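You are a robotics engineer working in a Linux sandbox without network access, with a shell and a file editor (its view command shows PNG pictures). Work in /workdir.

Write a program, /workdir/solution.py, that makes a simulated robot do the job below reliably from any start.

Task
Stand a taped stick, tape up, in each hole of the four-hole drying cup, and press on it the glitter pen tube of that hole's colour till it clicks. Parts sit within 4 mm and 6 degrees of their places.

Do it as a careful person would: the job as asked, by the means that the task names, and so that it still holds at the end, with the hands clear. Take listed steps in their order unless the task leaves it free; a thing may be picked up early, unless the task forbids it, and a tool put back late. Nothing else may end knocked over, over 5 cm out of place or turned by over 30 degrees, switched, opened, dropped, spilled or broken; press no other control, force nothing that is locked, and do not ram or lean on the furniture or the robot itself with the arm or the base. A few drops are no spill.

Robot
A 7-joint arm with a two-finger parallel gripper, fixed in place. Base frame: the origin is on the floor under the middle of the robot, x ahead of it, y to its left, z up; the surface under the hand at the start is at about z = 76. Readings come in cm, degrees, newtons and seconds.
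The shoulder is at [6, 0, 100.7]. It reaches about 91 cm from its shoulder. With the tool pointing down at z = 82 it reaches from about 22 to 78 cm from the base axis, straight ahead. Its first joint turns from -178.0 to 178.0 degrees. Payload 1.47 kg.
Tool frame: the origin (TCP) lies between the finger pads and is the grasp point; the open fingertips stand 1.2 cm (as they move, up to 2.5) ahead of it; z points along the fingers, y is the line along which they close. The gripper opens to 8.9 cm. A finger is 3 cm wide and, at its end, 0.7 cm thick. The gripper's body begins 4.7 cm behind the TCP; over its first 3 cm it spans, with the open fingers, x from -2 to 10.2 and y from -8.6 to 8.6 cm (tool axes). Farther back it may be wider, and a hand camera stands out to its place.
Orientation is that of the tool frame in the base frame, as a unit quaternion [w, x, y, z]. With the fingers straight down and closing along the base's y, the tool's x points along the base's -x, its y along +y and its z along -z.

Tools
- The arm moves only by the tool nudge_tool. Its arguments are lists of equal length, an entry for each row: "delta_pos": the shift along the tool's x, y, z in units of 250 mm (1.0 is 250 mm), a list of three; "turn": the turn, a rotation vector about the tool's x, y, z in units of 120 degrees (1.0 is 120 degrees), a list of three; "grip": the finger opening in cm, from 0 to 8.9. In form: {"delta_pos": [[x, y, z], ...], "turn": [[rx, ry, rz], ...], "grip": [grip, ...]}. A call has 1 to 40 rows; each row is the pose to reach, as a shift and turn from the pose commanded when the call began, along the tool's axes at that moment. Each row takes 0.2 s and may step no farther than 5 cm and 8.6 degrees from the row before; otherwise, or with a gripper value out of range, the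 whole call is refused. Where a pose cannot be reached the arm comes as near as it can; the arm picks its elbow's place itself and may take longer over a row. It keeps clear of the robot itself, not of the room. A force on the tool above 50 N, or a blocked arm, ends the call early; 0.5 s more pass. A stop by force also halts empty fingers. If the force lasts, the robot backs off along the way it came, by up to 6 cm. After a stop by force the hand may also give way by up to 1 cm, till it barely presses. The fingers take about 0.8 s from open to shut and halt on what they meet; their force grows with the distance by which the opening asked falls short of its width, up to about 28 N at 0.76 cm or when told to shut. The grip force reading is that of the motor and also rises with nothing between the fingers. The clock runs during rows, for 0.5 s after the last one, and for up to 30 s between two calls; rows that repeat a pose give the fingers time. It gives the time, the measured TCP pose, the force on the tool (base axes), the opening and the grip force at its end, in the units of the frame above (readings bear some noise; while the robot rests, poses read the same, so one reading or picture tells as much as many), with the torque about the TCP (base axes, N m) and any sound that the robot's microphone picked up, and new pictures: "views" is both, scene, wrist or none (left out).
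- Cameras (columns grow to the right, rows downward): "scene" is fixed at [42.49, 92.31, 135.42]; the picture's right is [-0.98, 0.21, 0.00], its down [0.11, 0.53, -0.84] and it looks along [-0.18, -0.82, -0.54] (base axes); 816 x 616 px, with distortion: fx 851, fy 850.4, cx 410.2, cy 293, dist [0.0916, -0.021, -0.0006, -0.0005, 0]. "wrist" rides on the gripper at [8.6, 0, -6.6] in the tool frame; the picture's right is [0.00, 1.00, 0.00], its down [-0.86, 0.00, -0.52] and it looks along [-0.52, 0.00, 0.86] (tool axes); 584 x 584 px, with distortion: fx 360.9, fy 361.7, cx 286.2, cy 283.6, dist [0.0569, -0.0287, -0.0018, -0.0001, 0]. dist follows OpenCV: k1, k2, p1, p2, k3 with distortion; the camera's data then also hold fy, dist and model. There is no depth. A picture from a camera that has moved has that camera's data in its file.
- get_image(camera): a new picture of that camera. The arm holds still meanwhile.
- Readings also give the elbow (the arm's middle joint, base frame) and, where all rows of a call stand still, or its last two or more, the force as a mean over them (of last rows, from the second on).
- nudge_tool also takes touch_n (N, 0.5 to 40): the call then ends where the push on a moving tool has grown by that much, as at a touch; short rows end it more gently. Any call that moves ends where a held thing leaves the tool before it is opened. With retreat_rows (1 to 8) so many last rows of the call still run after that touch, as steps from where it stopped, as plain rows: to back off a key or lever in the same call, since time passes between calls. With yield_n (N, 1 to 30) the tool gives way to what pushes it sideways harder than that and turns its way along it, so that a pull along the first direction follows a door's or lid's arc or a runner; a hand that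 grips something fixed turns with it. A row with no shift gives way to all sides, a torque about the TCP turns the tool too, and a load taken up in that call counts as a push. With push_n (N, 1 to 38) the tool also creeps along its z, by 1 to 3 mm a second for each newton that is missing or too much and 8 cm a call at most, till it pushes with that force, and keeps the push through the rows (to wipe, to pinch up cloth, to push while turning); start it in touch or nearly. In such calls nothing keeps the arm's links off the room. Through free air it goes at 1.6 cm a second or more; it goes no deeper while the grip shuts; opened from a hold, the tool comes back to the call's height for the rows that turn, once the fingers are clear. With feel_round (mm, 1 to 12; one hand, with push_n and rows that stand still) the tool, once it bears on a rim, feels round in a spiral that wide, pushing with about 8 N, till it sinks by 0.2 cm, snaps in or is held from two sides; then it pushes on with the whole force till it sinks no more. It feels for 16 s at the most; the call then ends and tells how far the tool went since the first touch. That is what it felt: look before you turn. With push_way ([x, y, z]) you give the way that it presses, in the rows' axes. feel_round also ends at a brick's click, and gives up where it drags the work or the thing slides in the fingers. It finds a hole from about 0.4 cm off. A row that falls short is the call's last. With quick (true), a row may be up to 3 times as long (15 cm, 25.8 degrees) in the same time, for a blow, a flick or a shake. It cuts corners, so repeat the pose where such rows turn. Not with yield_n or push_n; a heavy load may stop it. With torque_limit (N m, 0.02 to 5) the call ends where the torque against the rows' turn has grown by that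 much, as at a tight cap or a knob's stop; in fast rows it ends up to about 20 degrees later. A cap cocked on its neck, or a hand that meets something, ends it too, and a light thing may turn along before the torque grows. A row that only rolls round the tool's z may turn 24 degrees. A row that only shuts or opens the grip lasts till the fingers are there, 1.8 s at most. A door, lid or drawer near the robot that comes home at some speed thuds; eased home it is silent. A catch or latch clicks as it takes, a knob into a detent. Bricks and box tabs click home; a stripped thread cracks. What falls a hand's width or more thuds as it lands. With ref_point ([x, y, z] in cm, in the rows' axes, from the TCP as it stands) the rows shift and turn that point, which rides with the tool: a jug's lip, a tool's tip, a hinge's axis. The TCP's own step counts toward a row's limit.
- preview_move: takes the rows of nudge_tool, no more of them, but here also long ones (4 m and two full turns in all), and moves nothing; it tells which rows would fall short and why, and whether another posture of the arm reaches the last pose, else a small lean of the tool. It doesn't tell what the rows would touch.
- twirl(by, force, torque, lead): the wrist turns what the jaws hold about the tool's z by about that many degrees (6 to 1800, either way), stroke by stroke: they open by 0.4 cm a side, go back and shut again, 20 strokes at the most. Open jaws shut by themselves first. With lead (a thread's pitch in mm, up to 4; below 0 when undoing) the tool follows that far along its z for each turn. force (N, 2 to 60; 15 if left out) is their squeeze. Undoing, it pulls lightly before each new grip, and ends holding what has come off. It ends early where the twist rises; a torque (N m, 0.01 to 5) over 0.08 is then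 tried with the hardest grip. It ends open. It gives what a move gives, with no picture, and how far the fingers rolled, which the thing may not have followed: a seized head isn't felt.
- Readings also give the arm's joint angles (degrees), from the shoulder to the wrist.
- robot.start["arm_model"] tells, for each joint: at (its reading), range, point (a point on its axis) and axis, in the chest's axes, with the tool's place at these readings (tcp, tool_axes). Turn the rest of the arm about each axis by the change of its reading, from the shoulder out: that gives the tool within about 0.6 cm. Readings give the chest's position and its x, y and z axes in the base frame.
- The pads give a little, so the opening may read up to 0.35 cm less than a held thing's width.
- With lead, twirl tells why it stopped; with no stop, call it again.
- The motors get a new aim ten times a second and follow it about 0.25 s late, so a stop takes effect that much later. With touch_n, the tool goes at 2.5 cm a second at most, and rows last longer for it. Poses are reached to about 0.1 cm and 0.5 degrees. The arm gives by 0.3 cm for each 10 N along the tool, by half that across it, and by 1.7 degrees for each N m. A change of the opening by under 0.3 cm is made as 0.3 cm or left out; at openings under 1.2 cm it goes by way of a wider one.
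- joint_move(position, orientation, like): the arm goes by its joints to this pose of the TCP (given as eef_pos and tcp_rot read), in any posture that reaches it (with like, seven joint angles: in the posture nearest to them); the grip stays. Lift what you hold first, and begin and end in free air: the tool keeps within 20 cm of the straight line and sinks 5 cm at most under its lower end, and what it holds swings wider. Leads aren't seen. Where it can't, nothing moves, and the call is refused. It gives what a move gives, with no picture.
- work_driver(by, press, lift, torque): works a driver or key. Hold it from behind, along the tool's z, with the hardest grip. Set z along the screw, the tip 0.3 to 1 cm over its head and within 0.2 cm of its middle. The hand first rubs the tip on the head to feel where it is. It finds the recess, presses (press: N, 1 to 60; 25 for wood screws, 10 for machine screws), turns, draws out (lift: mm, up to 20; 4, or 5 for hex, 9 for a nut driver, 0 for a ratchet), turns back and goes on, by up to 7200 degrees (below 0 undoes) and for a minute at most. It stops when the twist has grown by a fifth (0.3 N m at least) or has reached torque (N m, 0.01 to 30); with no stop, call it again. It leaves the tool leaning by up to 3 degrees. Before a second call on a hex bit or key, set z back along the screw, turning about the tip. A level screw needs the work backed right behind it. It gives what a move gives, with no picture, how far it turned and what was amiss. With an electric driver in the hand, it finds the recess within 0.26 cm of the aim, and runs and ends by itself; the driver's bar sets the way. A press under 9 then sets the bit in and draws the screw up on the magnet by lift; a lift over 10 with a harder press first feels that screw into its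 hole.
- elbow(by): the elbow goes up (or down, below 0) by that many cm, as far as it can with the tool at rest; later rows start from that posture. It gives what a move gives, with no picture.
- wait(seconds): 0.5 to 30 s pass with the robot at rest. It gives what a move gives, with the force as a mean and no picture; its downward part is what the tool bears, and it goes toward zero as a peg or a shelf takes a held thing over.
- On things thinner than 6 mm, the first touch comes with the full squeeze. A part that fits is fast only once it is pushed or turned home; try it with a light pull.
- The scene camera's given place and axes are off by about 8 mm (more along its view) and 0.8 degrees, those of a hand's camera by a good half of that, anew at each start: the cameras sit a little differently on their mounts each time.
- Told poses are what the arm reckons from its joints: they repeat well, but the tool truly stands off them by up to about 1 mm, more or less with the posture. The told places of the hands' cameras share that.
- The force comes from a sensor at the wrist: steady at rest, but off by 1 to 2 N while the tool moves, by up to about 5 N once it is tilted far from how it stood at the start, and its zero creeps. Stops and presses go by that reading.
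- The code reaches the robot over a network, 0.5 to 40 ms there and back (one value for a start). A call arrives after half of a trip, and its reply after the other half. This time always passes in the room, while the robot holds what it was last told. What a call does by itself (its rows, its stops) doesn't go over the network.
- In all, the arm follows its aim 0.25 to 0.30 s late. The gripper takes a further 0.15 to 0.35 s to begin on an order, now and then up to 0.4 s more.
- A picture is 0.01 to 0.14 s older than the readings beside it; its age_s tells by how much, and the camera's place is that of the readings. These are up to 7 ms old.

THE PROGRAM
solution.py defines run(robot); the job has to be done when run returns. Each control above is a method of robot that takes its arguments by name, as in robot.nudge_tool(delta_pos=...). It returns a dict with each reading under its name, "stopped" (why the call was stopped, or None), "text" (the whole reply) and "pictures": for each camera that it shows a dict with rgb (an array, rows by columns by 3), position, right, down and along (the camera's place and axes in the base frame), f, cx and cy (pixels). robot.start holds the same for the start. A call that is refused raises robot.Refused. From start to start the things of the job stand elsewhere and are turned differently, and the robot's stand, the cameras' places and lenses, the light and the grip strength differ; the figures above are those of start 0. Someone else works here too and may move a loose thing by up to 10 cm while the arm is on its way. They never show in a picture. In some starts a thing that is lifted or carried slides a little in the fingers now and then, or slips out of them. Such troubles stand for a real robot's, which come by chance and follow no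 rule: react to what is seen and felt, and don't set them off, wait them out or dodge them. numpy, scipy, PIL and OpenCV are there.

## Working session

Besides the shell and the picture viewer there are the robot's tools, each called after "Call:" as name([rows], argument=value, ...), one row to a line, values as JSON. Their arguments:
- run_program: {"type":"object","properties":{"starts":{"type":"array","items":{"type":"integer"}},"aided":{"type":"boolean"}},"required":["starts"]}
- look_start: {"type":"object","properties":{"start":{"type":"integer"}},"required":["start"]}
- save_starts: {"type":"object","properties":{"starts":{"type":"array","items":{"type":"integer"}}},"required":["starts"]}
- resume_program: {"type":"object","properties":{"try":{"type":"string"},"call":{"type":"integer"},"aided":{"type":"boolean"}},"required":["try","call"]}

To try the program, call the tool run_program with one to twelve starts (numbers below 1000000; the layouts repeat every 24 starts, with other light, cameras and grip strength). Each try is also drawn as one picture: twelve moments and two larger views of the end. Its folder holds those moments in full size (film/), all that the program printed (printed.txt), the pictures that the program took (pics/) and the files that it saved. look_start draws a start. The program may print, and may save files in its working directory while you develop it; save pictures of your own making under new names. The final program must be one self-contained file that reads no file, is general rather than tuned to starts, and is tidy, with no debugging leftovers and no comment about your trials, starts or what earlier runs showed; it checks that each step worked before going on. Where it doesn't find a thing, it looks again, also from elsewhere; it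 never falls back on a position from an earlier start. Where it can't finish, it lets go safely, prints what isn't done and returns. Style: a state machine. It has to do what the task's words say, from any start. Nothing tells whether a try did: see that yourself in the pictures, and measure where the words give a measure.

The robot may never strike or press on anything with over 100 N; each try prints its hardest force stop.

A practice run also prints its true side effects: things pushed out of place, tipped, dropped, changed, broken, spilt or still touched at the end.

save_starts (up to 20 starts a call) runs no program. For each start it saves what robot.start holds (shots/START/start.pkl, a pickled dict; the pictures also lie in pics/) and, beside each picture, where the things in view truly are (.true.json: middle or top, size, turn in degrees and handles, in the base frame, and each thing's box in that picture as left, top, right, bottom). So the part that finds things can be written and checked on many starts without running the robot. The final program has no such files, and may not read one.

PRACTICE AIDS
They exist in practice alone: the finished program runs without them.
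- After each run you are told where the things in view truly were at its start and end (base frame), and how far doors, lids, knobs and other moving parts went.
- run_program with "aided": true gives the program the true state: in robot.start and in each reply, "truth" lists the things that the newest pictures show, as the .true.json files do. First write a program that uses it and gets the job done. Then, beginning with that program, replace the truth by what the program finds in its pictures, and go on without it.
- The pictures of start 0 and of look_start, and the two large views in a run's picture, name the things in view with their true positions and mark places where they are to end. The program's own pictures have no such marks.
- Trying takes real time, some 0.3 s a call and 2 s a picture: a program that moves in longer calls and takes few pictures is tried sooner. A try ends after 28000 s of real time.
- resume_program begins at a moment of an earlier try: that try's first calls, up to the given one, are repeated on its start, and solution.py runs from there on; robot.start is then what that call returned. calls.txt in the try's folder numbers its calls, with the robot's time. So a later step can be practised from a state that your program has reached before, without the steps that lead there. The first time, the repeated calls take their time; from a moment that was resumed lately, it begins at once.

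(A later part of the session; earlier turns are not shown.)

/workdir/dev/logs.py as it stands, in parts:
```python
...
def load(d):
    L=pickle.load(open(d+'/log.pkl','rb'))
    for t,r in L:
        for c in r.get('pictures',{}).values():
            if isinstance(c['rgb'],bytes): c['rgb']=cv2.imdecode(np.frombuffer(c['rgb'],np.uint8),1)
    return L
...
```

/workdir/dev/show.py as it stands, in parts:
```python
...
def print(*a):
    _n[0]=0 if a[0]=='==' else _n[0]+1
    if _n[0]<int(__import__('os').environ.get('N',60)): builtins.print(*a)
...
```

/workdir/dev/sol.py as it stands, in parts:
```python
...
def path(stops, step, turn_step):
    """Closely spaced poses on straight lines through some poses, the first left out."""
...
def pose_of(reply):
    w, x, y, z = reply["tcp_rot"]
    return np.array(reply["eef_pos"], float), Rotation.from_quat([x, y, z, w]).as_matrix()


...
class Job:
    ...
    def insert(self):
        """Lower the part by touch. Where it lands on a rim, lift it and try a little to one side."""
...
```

```bash
cd /workdir && N=70 python dev/show.py runs/014_start7 runs/014_start10 | cut -c1-190
```

```text
== runs/014_start7
42 ! the part slipped out of the fingers ('stick', 'yellow')
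153 ! the part slipped out of the fingers ('stick', 'orange')
180 fitted [66.  30.5 93.6] 0.61 | err [ 5.03 10.61  8.79] az -172 tilt 26.3 true yaw -32.0 tilt 0
180 PICK_FALLEN ('stick', 'orange')
193 examined [66.3 31.  92.6] 0.23 | err [ 5.31 11.14  7.79] az -164 tilt 37.6 true yaw -32.0 tilt 0
193 ! the fallen part does not show from near  ('stick', 'orange')
220 fitted [70.3 33.  88.8] 0.58 | err [ 9.34 13.15  3.95] az -157 tilt 45.1 true yaw -32.0 tilt 0
220 PICK_FALLEN ('stick', 'orange')
233 examined [70.7 31.8 87.5] 0.24 | err [ 9.72 11.94  2.74] az 19 tilt 143.2 true yaw -32.0 tilt 0
233 ! the fallen part does not show from near  ('stick', 'orange')
260 fitted [12.7 62.6 80.5] 0.59 | err [-30.32  28.48  -5.92] az -54 tilt 66.7 true yaw -62.0 tilt 0
260 PICK_FALLEN ('stick', 'orange')
273 examined [11.5 62.5 80. ] 0.20 | err [-31.51  28.41  -6.36] az -48 tilt 67.3 true yaw -62.0 tilt 0
273 ! the fallen part does not show from near  ('stick', 'orange')
300 fitted [ 12.8  51.7 100.9] 0.69 | err [-30.2   17.59  14.49] az -72 tilt 38.9 true yaw -62.0 tilt 0
300 PICK_FALLEN ('stick', 'orange')
313 examined [ 14.9  49.6 101.8] 0.30 | err [-28.06  15.49  15.42] az -71 tilt 39.0 true yaw -62.0 tilt 0
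320 ! the fingers did not close on the part ('stick', 'orange')
347 fitted [68.7 31.  88.2] 0.63 | err [ 7.73 11.05  3.38] az -177 tilt 26.7 true yaw -32.0 tilt 0
347 PICK_FALLEN ('stick', 'orange')
360 examined [69.2 32.5 88.4] 0.17 | err [ 8.22 12.62  3.61] az -175 tilt 18.4 true yaw -32.0 tilt 0
360 ! the fallen part does not show from near  ('stick', 'orange')
387 fitted [68.9 31.2 91.4] 0.66 | err [ 7.92 11.25  6.58] az -143 tilt 44.7 true yaw -32.0 tilt 0
400 ! the part slipped out of the fingers ('tube', 'teal')
414 fitted [52.2 29.2 76.7] 0.96 | err [0.05 0.01 0.06] az -75 tilt 89.6 true yaw -164.0 tilt 90
427 fitted [70.4 32.  89.8] 0.64 | err [ 9.37 12.11  4.97] az -158 tilt 36.1 true yaw -33.0 tilt 0
427 fitted [52.2 29.2 76.8] 0.86 | err [0.02 0.03 0.23] az 106 tilt 88.1 true yaw -164.0 tilt 90
427 PICK_FALLEN ('tube', 'teal')
441 bore 0.65 0.22
441 bore 0.63 0.18
441 examined [52.2 29.1 76.7] 0.54 | err [ 0.04 -0.07  0.14] az 106 tilt 90.5 true yaw -164.0 tilt 90
442 fetch to [53.55 15.99 76.6 ] [42.83 24.98 76.6 ]
447 touched 0.02
450 STATE PUT_DOWN ('tube', 'teal')
450 ! there is no clear way for the hand ('tube', 'teal')
451 ! there is no clear way for the hand ('tube', 'teal')
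451 ! there is no clear way for the hand ('tube', 'teal')
451 ! there is no clear way for the hand ('tube', 'teal')
451 ! there is no clear way for the hand ('tube', 'teal')
451 STATE PUT_DOWN ('tube', 'teal')
470 fitted [48.1 20.5 76.8] 0.99 | err [-0.01  0.06  0.17] az 140 tilt 89.1 true yaw -130.0 tilt 90
483 fitted [14.6 67.5 84.2] 0.60 | err [-28.28  33.37  -2.24] az -65 tilt 32.4 true yaw -64.0 tilt 0
483 fitted [48.2 20.4 76.8] 0.98 | err [0.05 0.01 0.17] az 140 tilt 87.1 true yaw -130.0 tilt 90
495 ! the part slipped out of the fingers ('tube', 'red')
509 fitted [48.2 20.4 76.8] 1.00 | err [ 0.1  -0.03  0.17] az -40 tilt 91.5 true yaw -130.0 tilt 90
522 fitted [67.8 31.  90.1] 0.61 | err [ 6.8  11.18  5.26] az -178 tilt 26.5 true yaw -33.0 tilt 0
522 fitted [48.1 20.4 76.9] 0.98 | err [0.02 0.04 0.28] az 140 tilt 87.9 true yaw -130.0 tilt 90
537 EVENT stopped in row 2: the held thing left the tool; the commanded pose is now the measured one ['heard: thud'] [51.74, 29.43, 109.72]
537 ! the part slipped out of the fingers ('tube', 'red')
551 fitted [51.5 29.8 83. ] 0.87 | err [0.01 0.08 0.  ] az 0 tilt 0.0 true yaw 12.0 tilt 0
551 fitted [48.1 20.4 76.8] 1.00 | err [0.02 0.05 0.19] az 140 tilt 88.6 true yaw -130.0 tilt 90
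564 fitted [68.2 31.  89.3] 0.61 | err [ 7.16 11.19  4.52] az -178 tilt 26.8 true yaw -33.0 tilt 0
564 fitted [51.5 29.8 83. ] 0.87 | err [0.02 0.06 0.  ] az 0 tilt 0.0 true yaw 12.0 tilt 0
564 fitted [48.2 20.4 76.7] 0.96 | err [ 0.06 -0.03  0.11] az 140 tilt 87.3 true yaw -130.0 tilt 90
611 ! the part slipped out of the fingers ('tube', 'yellow')
625 fitted [54.1 27.  83. ] 0.86 | err [-0.02  0.08  0.  ] az 0 tilt 0.0 true yaw 16.0 tilt 0
625 fitted [48.1 20.5 76.7] 0.99 | err [0.01 0.08 0.15] az 140 tilt 89.1 true yaw -130.0 tilt 90
638 fitted [ 15.4  48.3 102.3] 0.58 | err [-27.55  14.17  15.86] az -90 tilt 28.6 true yaw -64.0 tilt 0
638 fitted [15.3 67.8 85.4] 0.68 | err [-27.71  33.72  -0.97] az -64 tilt 34.9 true yaw -64.0 tilt 0
638 fitted [48.2 20.4 76.7] 0.98 | err [0.06 0.01 0.14] az 140 tilt 87.4 true yaw -130.0 tilt 90
638 PICK_FALLEN ('tube', 'yellow')
641 ! the hand did not get to its place ('tube', 'yellow')
655 fitted [54.1 27.  83. ] 0.90 | err [-0.01  0.08  0.  ] az 0 tilt 0.0 true yaw 16.0 tilt 0
655 fitted [48.1 20.5 76.8] 0.99 | err [0.02 0.05 0.21] az 140 tilt 88.9 true yaw -130.0 tilt 90
668 fitted [66.1 29.9 93.5] 0.59 | err [8.7  7.81 8.7 ] az -147 tilt 29.9 true yaw -33.0 tilt 0
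668 fitted [54.1 27.  83. ] 0.72 | err [-0.03  0.06  0.  ] az 0 tilt 0.0 true yaw 16.0 tilt 0
668 fitted [48.2 20.4 76.7] 0.98 | err [0.05 0.   0.14] az 140 tilt 87.4 true yaw -130.0 tilt 90
700 STATE VERIFY None
714 END clock 1246.30 cpu 154.65
== runs/014_start10
42 ! the part slipped out of the fingers ('stick', 'red')
154 ! the part slipped out of the fingers ('stick', 'teal')
168 fitted [36.  58.3 80. ] 0.86 | err [-0.03  0.13 -0.02] az -70 tilt 89.4 true yaw -161.0 tilt 90
168 PICK_FALLEN ('stick', 'teal')
181 examined [36.  58.3 80.1] 0.76 | err [-0.02  0.12  0.08] az 110 tilt 90.0 true yaw -161.0 tilt 90
194 tip [0.13 0.06 0.  ] 0.51 [285.78 608.81] False
200 probe [0. 0. 0.] True [39.22 40.2  86.24] [-1.3, 2.4, 0.9]
201 inserted True 0.16 [-1.3, 2.4, 2.0]
221 ! the part slipped out of the fingers ('tube', 'yellow')
235 fitted [45.8 25.8 76.5] 1.00 | err [ 0.01  0.05 -0.09] az -82 tilt 90.0 true yaw -173.0 tilt 90
235 PICK_FALLEN ('tube', 'yellow')
247 bore 0.66 0.13
247 bore 0.67 0.00
247 examined [45.8 25.7 76.7] 0.76 | err [0.02 0.   0.08] az -83 tilt 89.9 true yaw -173.0 tilt 90
253 touched 0.22
261 tip [-0.    0.07  0.  ] 0.77 [286.1  557.31] True
267 probe [0. 0. 0.] True [35.09 39.53 93.69] [-0.6, 0.7, 0.9]
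268 inserted True 0.05 [-0.8, 0.4, 1.6]
268 pressed True 1.60
287 ! the part slipped out of the fingers ('tube', 'red')
290 ! the hand did not get to its place ('tube', 'red')
292 ! the hand did not get to its place ('tube', 'red')
294 ! the hand did not get to its place ('tube', 'red')
296 ! the hand did not get to its place ('tube', 'red')
298 ! the hand did not get to its place ('tube', 'red')
300 ! the hand did not get to its place ('tube', 'red')
302 ! the hand did not get to its place ('tube', 'red')
304 ! the hand did not get to its place ('tube', 'red')
304 END clock 494.30 cpu 17.82
Not done: tube of the red hole, tube of the orange hole, tube of the teal hole
```

```bash
cd /workdir && N=75 python dev/show.py runs/014_start8 | cut -c1-150;  N=14 python dev/show.py runs/014_start9 | cut -c1-150; python - <<'E'
import pickle
L=pickle.load(open('runs/014_start10/log.pkl','rb'))
for k in list(range(0,300,12))+list(range(284,293)):
    r=L[k][1]; print(k,r['eef_pos'],r['joint angles'],r['elbow'],(r['stopped'] or '')[:60])
print(L[290][1]['text'])
E
```

```text
== runs/014_start8
44 ! the part slipped out of the fingers ('stick', 'teal')
58 fitted [42.1 46.9 76.6] 0.76 | err [-0.16  0.02  0.17] az 90 tilt 90.0 true yaw 180.0 tilt 90
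142 PICK_FALLEN ('stick', 'red')
156 examined [42.2 46.9 76.6] 0.68 | err [-0.11 -0.04  0.17] az -90 tilt 90.5 true yaw 180.0 tilt 90
157 fetch to [56.83 28.77 76.3 ] [41.32 34.41 76.3 ]
162 touched -0.01
165 EVENT stopped in row 4: the held thing left the tool; the commanded pose is now the measured one [] [41.96, 38.07, 81.97]
165 ! the part slipped out of the fingers ('stick', 'red')
180 fitted [41.1 46.8 76.5] 0.91 | err [-0.04 -0.12  0.14] az -89 tilt 90.9 true yaw 1.0 tilt 90
180 PICK_FALLEN ('stick', 'red')
193 examined [41.1 46.7 76.5] 0.72 | err [-0.02 -0.15  0.13] az -89 tilt 89.9 true yaw 1.0 tilt 90
194 fetch to [56.87 28.78 76.3 ] [41.37 34.42 76.3 ]
198 touched -0.01
201 STATE PUT_DOWN ('stick', 'red')
205 EVENT stopped in row 9: the held thing left the tool; the commanded pose is now the measured one ['heard: thud'] [41.55, 34.54, 84.77]
205 ! the part slipped out of the fingers ('stick', 'red')
220 fitted [50.4 31.  76.5] 1.00 | err [-0.1  -0.06  0.13] az 156 tilt 89.4 true yaw -114.0 tilt 90
220 PICK_FALLEN ('stick', 'red')
233 examined [50.5 31.  76.5] 0.80 | err [-0.01 -0.06  0.14] az 156 tilt 89.5 true yaw -114.0 tilt 90
238 touched -0.07
242 EVENT HOOK: the held thing left the tool [] [44.28, 33.69, 106.33]
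242 ! the part slipped out of the fingers ('stick', 'red')
256 fitted [49.  31.5 76.5] 1.00 | err [ 0.02 -0.09  0.11] az -23 tilt 90.1 true yaw -113.0 tilt 90
256 PICK_FALLEN ('stick', 'red')
269 examined [49.  31.6 76.5] 0.81 | err [ 0.01 -0.04  0.13] az 157 tilt 89.6 true yaw -113.0 tilt 90
274 touched -0.08
282 tip [ 0.04 -0.02  0.  ] 0.79 [281.15 565.02] True
288 probe [0. 0. 0.] True [45.02 48.99 86.25] [0.3, 0.1, 0.6]
289 inserted True -0.12 [0.6, 0.3, 0.7]
307 ! the part slipped out of the fingers ('tube', 'red')
323 fitted [59.1 39.5 84.8] 0.81 | err [-0.11  0.    0.  ] az 0 tilt 0.0 true yaw 11.0 tilt 0
324 ! there is no room to take hold of the par ('tube', 'red')
340 fitted [59.1 39.5 84.8] 0.82 | err [-0.1  -0.02  0.  ] az 0 tilt 0.0 true yaw 11.0 tilt 0
341 ! there is no room to take hold of the par ('tube', 'red')
356 fitted [59.1 39.5 84.8] 0.82 | err [-0.13 -0.01  0.  ] az 0 tilt 0.0 true yaw 11.0 tilt 0
369 ! the part slipped out of the fingers ('tube', 'orange')
385 fitted [55.5 51.9 76.7] 1.00 | err [-0.12 -0.13  0.14] az -85 tilt 89.1 true yaw -175.0 tilt 90
385 PICK_FALLEN ('tube', 'orange')
398 bore 0.24 0.02
398 bore 0.66 0.15
398 examined [55.5 52.  76.7] 0.66 | err [-0.13 -0.02  0.11] az 95 tilt 90.0 true yaw -175.0 tilt 90
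399 ! there is no room to take hold of the fal ('tube', 'orange')
416 fitted [55.5 51.8 76.7] 1.00 | err [-0.1  -0.16  0.12] az -85 tilt 89.1 true yaw -175.0 tilt 90
416 PICK_FALLEN ('tube', 'orange')
429 bore 0.26 0.02
429 bore 0.64 0.12
429 examined [55.5 52.  76.6] 0.65 | err [-0.13 -0.01  0.04] az 95 tilt 89.9 true yaw -175.0 tilt 90
430 ! there is no room to take hold of the fal ('tube', 'orange')
446 fitted [55.5 51.9 76.8] 1.00 | err [-0.1  -0.13  0.17] az -85 tilt 88.4 true yaw -175.0 tilt 90
459 ! the part slipped out of the fingers ('tube', 'yellow')
476 fitted [55.5 51.9 76.8] 0.99 | err [-0.1  -0.12  0.19] az -85 tilt 88.5 true yaw -175.0 tilt 90
476 fitted [55.3 41.7 82.8] 0.91 | err [-0.68  0.39  0.54] az 152 tilt 51.8 true yaw 60.0 tilt 55
476 PICK_FALLEN ('tube', 'yellow')
490 examined [56.  41.3 82.4] 0.61 | err [-0.03  0.05  0.06] az 151 tilt 54.3 true yaw 60.0 tilt 55
491 ! there is no room to take hold of the fal ('tube', 'yellow')
505 fitted [55.6 41.6 82.5] 0.91 | err [-0.37  0.35  0.16] az 155 tilt 49.2 true yaw 60.0 tilt 55
505 PICK_FALLEN ('tube', 'yellow')
508 ! the hand did not get to its place ('tube', 'yellow')
522 fitted [56.  41.6 82.1] 0.93 | err [-0.03  0.27 -0.24] az 155 tilt 49.3 true yaw 60.0 tilt 55
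534 ! the part slipped out of the fingers ('tube', 'teal')
548 fitted [55.5 51.9 76.7] 1.00 | err [-0.06 -0.12  0.14] az -85 tilt 88.7 true yaw -175.0 tilt 90
548 fitted [56.  41.3 82.4] 0.89 | err [-0.05  0.05  0.08] az 151 tilt 52.8 true yaw 60.0 tilt 55
548 fitted [44.2 39.6 76.8] 0.94 | err [-0.17 -0.09  0.2 ] az 171 tilt 90.3 true yaw -99.0 tilt 90
548 PICK_FALLEN ('tube', 'teal')
563 bore 0.64 0.03
563 bore 0.65 0.35
563 examined [44.2 39.7 76.7] 0.50 | err [-0.15 -0.02  0.12] az -9 tilt 90.3 true yaw -99.0 tilt 90
564 fetch to [42.54 34.01 76.6 ] [55.7  29.22 76.6 ]
568 touched -0.06
571 STATE PUT_DOWN ('tube', 'teal')
591 fitted [55.5 51.8 76.7] 1.00 | err [-0.09 -0.15  0.14] az -85 tilt 88.9 true yaw -175.0 tilt 90
591 fitted [55.3 41.7 82.8] 0.91 | err [-0.66  0.38  0.5 ] az 151 tilt 52.3 true yaw 60.0 tilt 55
591 fitted [49.2 31.5 76.8] 1.00 | err [-0.09 -0.09  0.21] az -20 tilt 89.9 true yaw -110.0 tilt 90
591 PICK_FALLEN ('tube', 'teal')
== runs/014_start9
46 ! the part slipped out of the fingers ('stick', 'teal')
89 ! there is no room to take hold of the par ('stick', 'yellow')
104 ! there is no room to take hold of the par ('stick', 'yellow')
118 ! there is no room to take hold of the par ('stick', 'yellow')
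132 ! there is no room to take hold of the par ('stick', 'orange')
146 ! there is no room to take hold of the par ('stick', 'orange')
160 ! there is no room to take hold of the par ('stick', 'orange')
174 ! there is no room to take hold of the par ('stick', 'red')
188 ! there is no room to take hold of the par ('stick', 'red')
202 ! there is no room to take hold of the par ('stick', 'red')
216 ! there is no room to take hold of the par ('stick', 'yellow')
230 ! there is no room to take hold of the par ('stick', 'yellow')
244 ! there is no room to take hold of the par ('stick', 'yellow')
0 [36.68, 24.32, 110.45] [44.7, -16.5, -5.3, 111.2, -1.5, 85.2, -140.2] [4.0, -2.7, 130.31] 
12 [32.71, 37.31, 104.06] [-6.6, -28.7, 60.6, 123.2, 4.4, 57.9, 56.4] [-5.2, 5.89, 127.59] 
24 [17.03, 34.24, 112.97] [37.8, -60.4, 22.1, 148.1, 38.4, 52.4, -29.6] [-13.4, -12.6, 119.41] 
36 [43.38, 47.55, 98.14] [13.0, 12.3, 40.9, 112.1, -14.3, 34.0, 9.6] [15.11, 5.6, 128.49] 
48 [19.5, 42.03, 112.94] [22.5, -34.6, 36.3, 123.0, 29.3, 63.0, -22.5] [-7.39, -2.2, 127.2] 
60 [39.31, 42.26, 102.05] [5.0, -7.5, 45.4, 123.0, 8.7, 37.3, -6.2] [5.5, 3.7, 130.2] 
72 [38.56, 46.17, 111.43] [4.9, -3.4, 49.2, 104.3, 0.7, 53.1, 4.4] [7.3, 4.11, 130.2] 
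84 [33.83, 33.18, 99.67] [13.9, -29.6, 34.0, 143.8, 27.4, 38.6, -20.3] [-5.09, 0.31, 128.31] 
96 [41.25, 51.32, 111.36] [11.3, 13.5, 50.5, 90.5, -14.0, 56.1, 8.5] [15.1, 5.89, 128.39] 
108 [39.87, 36.07, 93.39] [8.5, -7.8, 39.6, 138.7, -5.7, 23.7, 22.1] [5.49, 3.29, 130.3] 
120 [38.37, 54.5, 96.63] [29.1, 18.5, 33.0, 106.0, -17.2, 34.2, 11.7] [16.39, 9.0, 127.11] 
132 [35.16, 39.34, 111.48] [17.8, -18.2, 27.9, 117.0, 21.1, 57.5, -30.5] [0.68, 0.91, 130.01] 
144 [32.4, 51.53, 102.06] [15.8, 3.6, 48.0, 114.5, -4.7, 38.1, 3.7] [10.07, 5.21, 129.7] 
156 [38.8, 49.7, 112.96] [28.8, 10.2, 38.0, 87.4, -25.7, 67.8, 51.0] [12.59, 7.3, 128.81] 
168 [45.04, 20.89, 112.96] [8.3, -27.1, 15.5, 124.0, 10.5, 57.4, -8.1] [-2.93, 0.1, 129.12] 
180 [32.38, 57.06, 87.92] [22.2, 60.7, 72.9, 78.5, -57.6, 81.1, -106.0] [28.49, 14.61, 113.69] 
192 [35.32, 45.36, 111.07] [73.3, 55.5, 20.2, 48.4, -91.7, 141.5, 109.2] [12.0, 26.29, 113.2] 
204 [38.71, 40.84, 99.65] [61.8, 52.8, 25.5, 70.3, -80.1, 135.3, 132.4] [16.4, 24.19, 114.69] 
216 [54.33, 27.87, 90.58] [38.9, 15.2, -17.2, 112.9, 37.6, 48.8, -91.8] [16.71, 6.7, 127.7] 
228 [16.95, 34.31, 112.91] [63.9, -55.4, 6.2, 150.5, 10.1, 42.8, -7.6] [-3.81, -18.8, 121.6] 
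240 [47.21, 15.09, 96.49] [11.5, -5.6, 8.4, 123.5, 1.0, 62.1, 101.5] [8.09, 1.2, 130.4] 
252 [46.43, 20.34, 80.83] [-79.2, -48.1, 100.6, 127.2, 58.4, 59.2, 69.3] [6.92, 22.98, 119.59] 
264 [33.98, 37.88, 109.26] [115.8, -11.9, -58.3, 163.4, 4.6, -67.9, -12.0] [11.5, -1.09, 129.89] 
276 [52.56, 16.3, 110.77] [144.7, -38.6, -86.9, 78.1, 135.1, -76.7, -167.0] [23.81, -6.19, 123.79] 
288 [53.57, 24.95, 112.96] [174.0, -43.0, -97.2, 55.8, 125.8, -86.1, -162.0] [26.9, 3.01, 121.7] 
284 [58.22, 20.37, 90.65] [155.0, -49.4, -105.3, 92.3, 120.8, -53.7, -155.5] [29.11, -5.2, 118.69] 
285 [58.17, 20.34, 95.16] [155.3, -48.1, -102.4, 86.8, 124.1, -59.4, -159.2] [28.63, -4.81, 119.41] 
286 [58.18, 20.35, 109.77] [169.2, -48.3, -97.1, 53.5, 124.2, -84.1, -170.5] [28.9, 0.89, 119.69] 
287 [53.57, 24.98, 109.78] [167.7, -41.8, -97.2, 66.8, 128.2, -79.2, -159.0] [26.71, 0.81, 122.11] HOOK: the held thing left the tool
288 [53.57, 24.95, 112.96] [174.0, -43.0, -97.2, 55.8, 125.8, -86.1, -162.0] [26.9, 3.01, 121.7] 
289 [53.55, 24.97, 112.99] [174.1, -43.1, -97.1, 55.8, 125.6, -86.2, -162.0] [26.9, 3.08, 121.7] 
290 [42.01, 32.48, 113.14] [175.4, -37.2, -90.0, 71.5, 131.1, -85.3, -152.3] [24.11, 3.8, 124.0] 
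291 [42.05, 32.46, 113.13] [175.4, -37.2, -90.0, 71.4, 131.1, -85.3, -152.4] [24.11, 3.8, 124.0] 
292 [41.63, 32.77, 113.13] [175.7, -37.0, -90.0, 71.8, 131.1, -85.2, -151.7] [24.0, 3.9, 124.09] 
clock: 483.0
eef_pos: [42.01, 32.48, 113.14]
tcp_rot: [-0.073, 0.906, 0.379, 0.174]
contact_force: [-0.5, 0.7, 0.5]
wrist_torque: [-0.1, -0.03, -0.04]
width: 8.5
grasp_force: 0.0
joint angles: [175.4, -37.2, -90.0, 71.5, 131.1, -85.3, -152.3]
elbow: [24.11, 3.8, 124.0]
out of reach, approached as far as the arm can: row 5 (row 5: joint 1 at its end (1 is at the shoulder); short by 3.5 cm and 3.0 degrees)
joints allow a turn about the tool's z of: [330.0, -30.0]
chest position: [0.0, -0.02, 100.72]
chest axes: [[1.0, 0.0001, 0.0], [-0.0001, 1.0, 0.0], [0.0, 0.0, 1.0]]
```

```bash
cd /workdir && ls runs | tr '\n' ' '; echo; python - <<'E'
import pickle,glob,os
for d in sorted(glob.glob('runs/*')):
    if not os.path.exists(d+'/log.pkl'): continue
    if int(d[5:8])>=14: continue
    try: L=pickle.load(open(d+'/log.pkl','rb'))
    except Exception as e: continue
    for k,e in enumerate(L):
        r=e[1] if isinstance(e,tuple) else e
        st=r.get('stopped') or ''
        if 'left the tool' in st and 'HOOK' not in st:
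            print(d,k,st[:50],r['eef_pos'],r['clock'],r['width'])
            for j in range(k-4,k):
                q=L[j][1]; print('     ',j,q['eef_pos'],q['clock'],q['width'],q['grasp_force'])
E
```

```text
003_start18 004_start0 005_start0 006_start20 006_start4 007_start24 007_start25 007_start26 007_start27 007_start28 007_start29 007_start30 007_start31 007_start32 007_start33 007_start34 007_start35 008_start1 008_start36 008_start37 008_start38 008_start39 008_start40 008_start41 008_start42 008_start43 008_start45 008_start46 008_start47 009_start48 009_start49 010_start50 010_start53 010_start56 010_start61 011_start50 012_start50 012_start53 013_start2 013_start3 013_start5 013_start6 014_start10 014_start7 014_start8 014_start9 
runs/006_start4 171 stopped in row 4: the held thing left the tool; th [61.16, 28.55, 109.97] 260.9 0.0
      167 [63.06, 21.28, 90.52] 253.9 2.88 0.2
      168 [63.04, 21.25, 90.57] 255.7 1.2 25.1
      169 [63.08, 21.26, 95.13] 257.3 1.2 25.3
      170 [63.04, 21.3, 109.99] 259.6 1.2 24.9
runs/008_start38 90 stopped in row 4: the held thing left the tool; th [62.75, 25.56, 110.0] 151.0 0.0
      86 [70.86, 22.98, 90.57] 142.6 2.88 0.1
      87 [70.85, 23.01, 90.57] 143.9 1.2 28.0
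      88 [70.91, 23.02, 95.07] 146.3 1.2 27.9
      89 [70.87, 23.05, 110.02] 149.2 1.2 28.4
runs/008_start38 91 stopped in row 1: the held thing left the tool; th [62.76, 25.57, 110.01] 151.5 0.0
      87 [70.85, 23.01, 90.57] 143.9 1.2 28.0
      88 [70.91, 23.02, 95.07] 146.3 1.2 27.9
      89 [70.87, 23.05, 110.02] 149.2 1.2 28.4
      90 [62.75, 25.56, 110.0] 151.0 0.0 23.0
runs/008_start40 159 stopped in row 1: the held thing left the tool; th [72.66, 21.3, 109.93] 234.9 0.0
      155 [76.02, 22.38, 90.53] 229.5 2.88 0.1
      156 [75.95, 22.31, 90.54] 230.9 1.19 20.7
      157 [75.94, 22.29, 95.02] 232.4 1.15 20.5
      158 [72.64, 21.31, 109.83] 234.6 0.32 2.1
runs/012_start50 197 stopped in row 6: the held thing left the tool; th [55.57, 39.43, 96.0] 323.8 0.0
      193 [58.66, 41.96, 78.57] 317.4 1.95 0.1
      194 [58.66, 41.98, 78.74] 318.2 1.95 0.1
      195 [58.66, 41.99, 78.7] 320.3 0.67 27.5
      196 [58.62, 41.93, 83.2] 321.9 0.67 28.0
```

```bash
cd /workdir && python - <<'E'
import sys; sys.path.insert(0,'dev')
import pickle,numpy as np
from sol import *
np.set_printoptions(precision=2,suppress=True,linewidth=200)
def sh(d,ks):
    L=pickle.load(open(d+'/log.pkl','rb'))
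    for k in ks:
        r=L[k][1]; p,R=pose_of(r); print(k,p,'z',R[:,2],'y',R[:,1],r['width'],r['grasp_force'],r['contact_force'],r['clock'])
    print()
    return L
L=sh('runs/014_start8',list(range(161,166))+list(range(197,206))+list(range(237,243))+list(range(273,278)))
sh('runs/012_start50',range(192,198))
m=L[0][1]['arm_model']; print(m)
E
```

```text
161 [41.88 37.85 81.01] z [ 0.07 -0.   -1.  ] y [-1.   -0.   -0.07] 1.76 0.1 [0.1, -0.3, 0.5] 259.4
162 [42.02 38.05 78.58] z [ 0.07 -0.   -1.  ] y [-1.   -0.   -0.07] 1.76 0.1 [-0.1, -0.3, 0.8] 262.3
163 [42.04 38.   78.7 ] z [ 0.07 -0.   -1.  ] y [-1.   -0.   -0.07] 1.76 0.1 [0.0, -0.2, 0.6] 263.1
164 [42.06 38.01 78.74] z [ 0.07 -0.   -1.  ] y [-1.    0.01 -0.07] 0.64 23.2 [0.4, -0.1, 1.5] 264.2
165 [41.96 38.07 81.97] z [ 0.07 -0.   -1.  ] y [-1.    0.01 -0.07] 0.0 19.6 [0.0, -0.3, 0.1] 265.4
197 [40.87 38.76 81.11] z [ 0.08 -0.   -1.  ] y [-1.   -0.01 -0.08] 1.76 0.0 [0.0, -0.2, 0.2] 339.6
198 [41.12 38.82 78.59] z [ 0.08 -0.   -1.  ] y [-1.   -0.01 -0.08] 1.76 0.1 [0.1, -0.4, 0.5] 342.7
199 [41.12 38.83 78.7 ] z [ 0.08 -0.   -1.  ] y [-1.   -0.01 -0.08] 1.76 0.1 [0.0, -0.3, 0.1] 343.5
200 [41.12 38.83 78.7 ] z [ 0.08 -0.   -1.  ] y [-1.   -0.01 -0.08] 0.68 24.4 [0.0, -0.2, 0.4] 344.8
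201 [41.12 38.84 83.28] z [ 0.08 -0.   -1.  ] y [-1.   -0.01 -0.08] 0.68 23.7 [0.3, -0.1, -0.1] 346.4
202 [ 40.95  38.82 103.99] z [ 0.08 -0.   -1.  ] y [-1.   -0.01 -0.08] 0.68 23.9 [-0.2, -0.4, 0.1] 348.9
203 [ 41.35  35.79 103.97] z [ 0.13  0.24 -0.96] y [ 0.99 -0.12  0.1 ] 0.68 23.8 [0.2, 0.1, 0.2] 356.6
204 [ 41.57  34.52 104.04] z [-0.02 -0.07 -1.  ] y [ 0.35  0.93 -0.07] 0.68 23.5 [0.0, 0.0, 0.0] 360.4
205 [41.55 34.54 84.77] z [-0.02 -0.07 -1.  ] y [ 0.35  0.93 -0.07] 0.0 19.9 [0.0, 0.0, 0.4] 362.6
237 [44.41 33.74 81.05] z [ 0. -0. -1.] y [0.41 0.91 0.  ] 1.76 0.1 [0.2, -0.3, 0.1] 425.4
238 [44.38 33.77 78.53] z [ 0. -0. -1.] y [0.41 0.91 0.  ] 1.76 0.0 [0.0, -0.7, 0.7] 428.4
239 [44.47 33.66 78.64] z [ 0.  0. -1.] y [0.41 0.91 0.  ] 1.76 0.0 [0.1, -0.4, 0.3] 429.1
240 [44.47 33.66 78.64] z [ 0. -0. -1.] y [0.41 0.91 0.  ] 0.72 24.2 [0.1, -0.4, 0.2] 430.3
241 [44.39 33.67 83.18] z [ 0. -0. -1.] y [0.41 0.91 0.  ] 0.68 24.0 [0.0, -0.2, 0.0] 431.8
242 [ 44.28  33.69 106.33] z [ 0.  0. -1.] y [0.41 0.91 0.  ] 0.0 18.6 [0.3, -0.2, 0.1] 436.4
273 [43.03 34.18 81.16] z [ 0.  0. -1.] y [0.4  0.92 0.  ] 1.8 0.0 [0.1, -0.2, 0.4] 495.3
274 [42.97 34.21 78.52] z [ 0.  0. -1.] y [0.4  0.92 0.  ] 1.8 0.3 [0.0, -0.4, 0.7] 498.6
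275 [42.94 34.17 78.64] z [ 0.  0. -1.] y [0.4  0.92 0.  ] 1.8 0.1 [0.3, -0.3, 0.4] 499.3
276 [42.94 34.17 78.63] z [ 0.  0. -1.] y [0.4  0.92 0.  ] 0.68 24.0 [0.2, -0.6, 0.4] 500.7
277 [42.96 34.14 83.19] z [ 0.  0. -1.] y [0.4  0.92 0.  ] 0.68 23.6 [0.3, -0.3, 0.1] 502.2

192 [58.78 42.01 81.4 ] z [-0.02 -0.   -1.  ] y [ 0.26 -0.96 -0.  ] 1.95 0.1 [0.1, 0.4, 0.5] 313.9
193 [58.66 41.96 78.57] z [-0.02 -0.   -1.  ] y [ 0.26 -0.96 -0.  ] 1.95 0.1 [0.1, 0.2, 1.1] 317.4
194 [58.66 41.98 78.74] z [-0.02 -0.   -1.  ] y [ 0.26 -0.96 -0.  ] 1.95 0.1 [0.0, 0.3, 0.2] 318.2
195 [58.66 41.99 78.7 ] z [-0.02 -0.   -1.  ] y [ 0.26 -0.97 -0.  ] 0.67 27.5 [-0.3, -0.2, 1.9] 320.3
196 [58.62 41.93 83.2 ] z [-0.02 -0.   -1.  ] y [ 0.26 -0.97 -0.  ] 0.67 28.0 [0.1, 0.5, 0.2] 321.9
197 [55.57 39.43 96.  ] z [-0.02 -0.   -1.  ] y [ 0.26 -0.97 -0.  ] 0.0 23.1 [0.2, 0.5, 0.2] 323.8

{'at': [95.66, -14.66, 0.54, 105.59, 0.12, 89.14, -83.87], 'range': [[-175.0, 175.0], [-116.0, 118.0], [-175.0, 175.0], [-3.0, 181.0], [-175.0, 175.0], [-95.0, 178.0], [-175.0, 175.0]], 'point': [[6.0, 0.0, 0.0], [6.0, 0.0, 0.0], [6.73, -7.38, 28.35], [6.18, -2.33, 29.67], [2.46, 31.84, 36.86], [2.46, 31.84, 36.86], [1.65, 39.39, 27.15]], 'axis': [[0.0, 0.0, 1.0], [-0.9951, -0.0986, 0.0], [0.025, -0.2518, 0.9675], [-0.9942, -0.1077, -0.0024], [-0.1076, 0.9941, -0.0163], [-0.9942, -0.1077, -0.0003], [0.0005, -0.0012, -1.0]], 'slides': [False, False, False, False, False, False, False], 'tcp': [1.66, 39.37, 12.17], 'tool_axes': [[-1.0, -0.0008, -0.0005], [-0.0008, 1.0, -0.0012], [0.0005, -0.0012, -1.0]]}
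```

```bash
cd /workdir && python - <<'E'
import sys; sys.path.insert(0,'dev')
import pickle,numpy as np
from sol import *
np.set_printoptions(precision=2,suppress=True,linewidth=200)
def sh(d,ks):
    L=pickle.load(open(d+'/log.pkl','rb'))
    for k in ks:
        r=L[k][1]; p,R=pose_of(r); print(k,p,'z',R[:,2],'x',R[:,0],r['joint angles'],[l[-90:] for l in r['text'].split('\n') if 'out of reach' in l])
    print()
    return L
sh('runs/014_start7',[449,450,451,640,641])
sh('runs/014_start8',[506,507,508])
sh('runs/014_start10',range(254,272,2))
E
grep -n "^8[0-9] \|^10[0-4] " runs/014_start9/out.txt | cut -c1-330 | head -24
```

```text
449 [52.77 26.78 78.73] z [ 0.07  0.02 -1.  ] x [ 0.27 -0.96 -0.  ] [-30.9, 59.2, 72.9, 111.0, -68.3, 62.8, 145.6] []
450 [53.04 26.68 83.32] z [ 0.07  0.02 -1.  ] x [ 0.26 -0.97 -0.  ] [-33.0, 56.0, 77.8, 110.0, -63.9, 66.6, 144.1] []
451 [52.76 26.73 99.01] z [ 0.07  0.02 -1.  ] x [ 0.27 -0.96 -0.  ] [-36.3, 46.7, 91.9, 99.2, -49.7, 82.1, 136.3] []
640 [ 20.33  54.32 112.9 ] z [-0.06 -0.06 -1.  ] x [ 0.09 -0.99  0.05] [44.0, 62.4, 117.0, 47.7, -79.7, 130.0, -172.0] []
641 [ 19.74  54.74 112.89] z [-0.04 -0.04 -1.  ] x [ 0.18 -0.98  0.03] [46.7, 67.3, 127.7, 49.7, -91.4, 134.3, -175.1] [' row 1 (row 1: joint 7 at its end (1 is at the shoulder); short by 0.4 cm and 2.0 degrees)']

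506 [ 56.71  25.7  112.91] z [ 0.38  0.19 -0.91] x [0.81 0.41 0.42] [-26.8, 79.2, 130.9, 95.2, -92.8, 111.2, 41.3] []
507 [ 52.3   34.41 112.91] z [-0.03 -0.   -1.  ] x [-0.53 -0.85  0.02] [9.0, 64.4, 121.9, 45.5, -89.7, 131.1, -175.3] ['ow 32 (row 32: joint 7 at its end (1 is at the shoulder); short by 0.4 cm and 7.0 degrees)']
508 [ 52.36  34.54 112.45] z [-0.03 -0.   -1.  ] x [-0.51 -0.86  0.02] [8.8, 66.6, 125.3, 48.0, -93.0, 132.2, -175.4] [' row 1 (row 1: joint 7 at its end (1 is at the shoulder); short by 0.7 cm and 3.0 degrees)']

254 [46.53 20.39 78.62] z [ 0. -0. -1.] x [ 0.13 -0.99  0.  ] [-81.6, -49.4, 104.4, 127.2, 61.2, 57.1, 67.9] []
256 [46.49 20.38 83.18] z [ 0. -0. -1.] x [ 0.13 -0.99  0.  ] [-77.1, -46.8, 96.7, 126.6, 55.5, 61.5, 70.7] []
258 [ 46.22  29.6  109.34] z [ 0.59  0.81 -0.  ] x [-0.  0.  1.] [115.6, -24.7, -91.6, 154.9, -32.7, -56.9, -8.6] []
260 [ 43.37  31.47 109.26] z [ 0.59  0.81 -0.  ] x [-0.  0.  1.] [114.6, -20.1, -84.7, 158.5, -25.2, -60.6, -8.8] []
262 [ 36.39  36.19 109.21] z [ 0.59  0.81 -0.  ] x [-0.  0.  1.] [113.9, -13.7, -64.2, 163.3, -3.5, -66.5, -11.1] []
264 [ 33.98  37.88 109.26] z [ 0.59  0.81 -0.  ] x [-0.  0.  1.] [115.8, -11.9, -58.3, 163.4, 4.6, -67.9, -12.0] []
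266 [ 33.94  37.88 108.27] z [ 0.59  0.81 -0.  ] x [-0.  0.  1.] [116.5, -7.3, -60.8, 163.6, 2.5, -70.2, -7.3] []
268 [ 33.99  37.88 104.12] z [ 0.59  0.81 -0.  ] x [0. 0. 1.] [112.4, 14.9, -62.0, 162.9, -2.4, -80.2, 13.4] []
270 [ 33.96  37.91 104.13] z [ 0.59  0.81 -0.  ] x [0. 0. 1.] [112.4, 14.9, -61.9, 162.8, -2.4, -80.2, 13.4] []

47:82 probe [0. 0. 0.] True [53.16 48.33 86.22] [-0.2, -0.2, 0.1]
48:83 inserted True 0.02 [0.4, 0.2, 0.7]
49:83 STATE RELEASE ('stick', 'teal')
50:88 standing [53.05 48.28 94.7 ] 0.68 -140.17 -140.00 [1]
51:88 STATE NEXT_PART ('stick', 'teal')
52:88 STATE PICK ('stick', 'yellow')
53:89 room -1.00 0.00
54:89 TROUBLE there is no room to take hold of the part
55:89 STATE RECOVER ('stick', 'yellow')
57:103 cup [-0.    0.05 -0.03] 0.99 1.00
58:103 slot [71.47 28.19 91.8 ] 0.99 0.67
59:103 slot [67.76 29.96 91.8 ] 166.06 0.56
60:103 slot [63.92 31.62 91.8 ] 47.95 0.62
61:103 slot [60.04 33.28 91.8 ] 22.14 0.64
62:103 loose (None, ([27.53, 54.24, 93.1 ]), -140) (None, ([30.44, 51.28, 93.1 ]), -140) (None, ([64.5 , 60.52, 93.1 ]), -140) ('red', ([71.47, 28.19, 91.8 ]), 1) ('orange', ([60.04, 33.28, 91.8 ]), 22) ('yellow', ([63.92, 31.62, 91.8 ]), 48) ('teal', ([67.76, 29.96, 91.8 ]), 166)
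63:103 STATE SEARCH ('stick', 'yellow')
64:103 STATE NEXT_PART ('stick', 'yellow')
65:103 STATE PICK ('stick', 'yellow')
66:104 room -1.00 0.00
67:104 TROUBLE there is no room to take hold of the part
68:104 STATE RECOVER ('stick', 'yellow')
69:104 STATE SURVEY ('stick', 'yellow')
```

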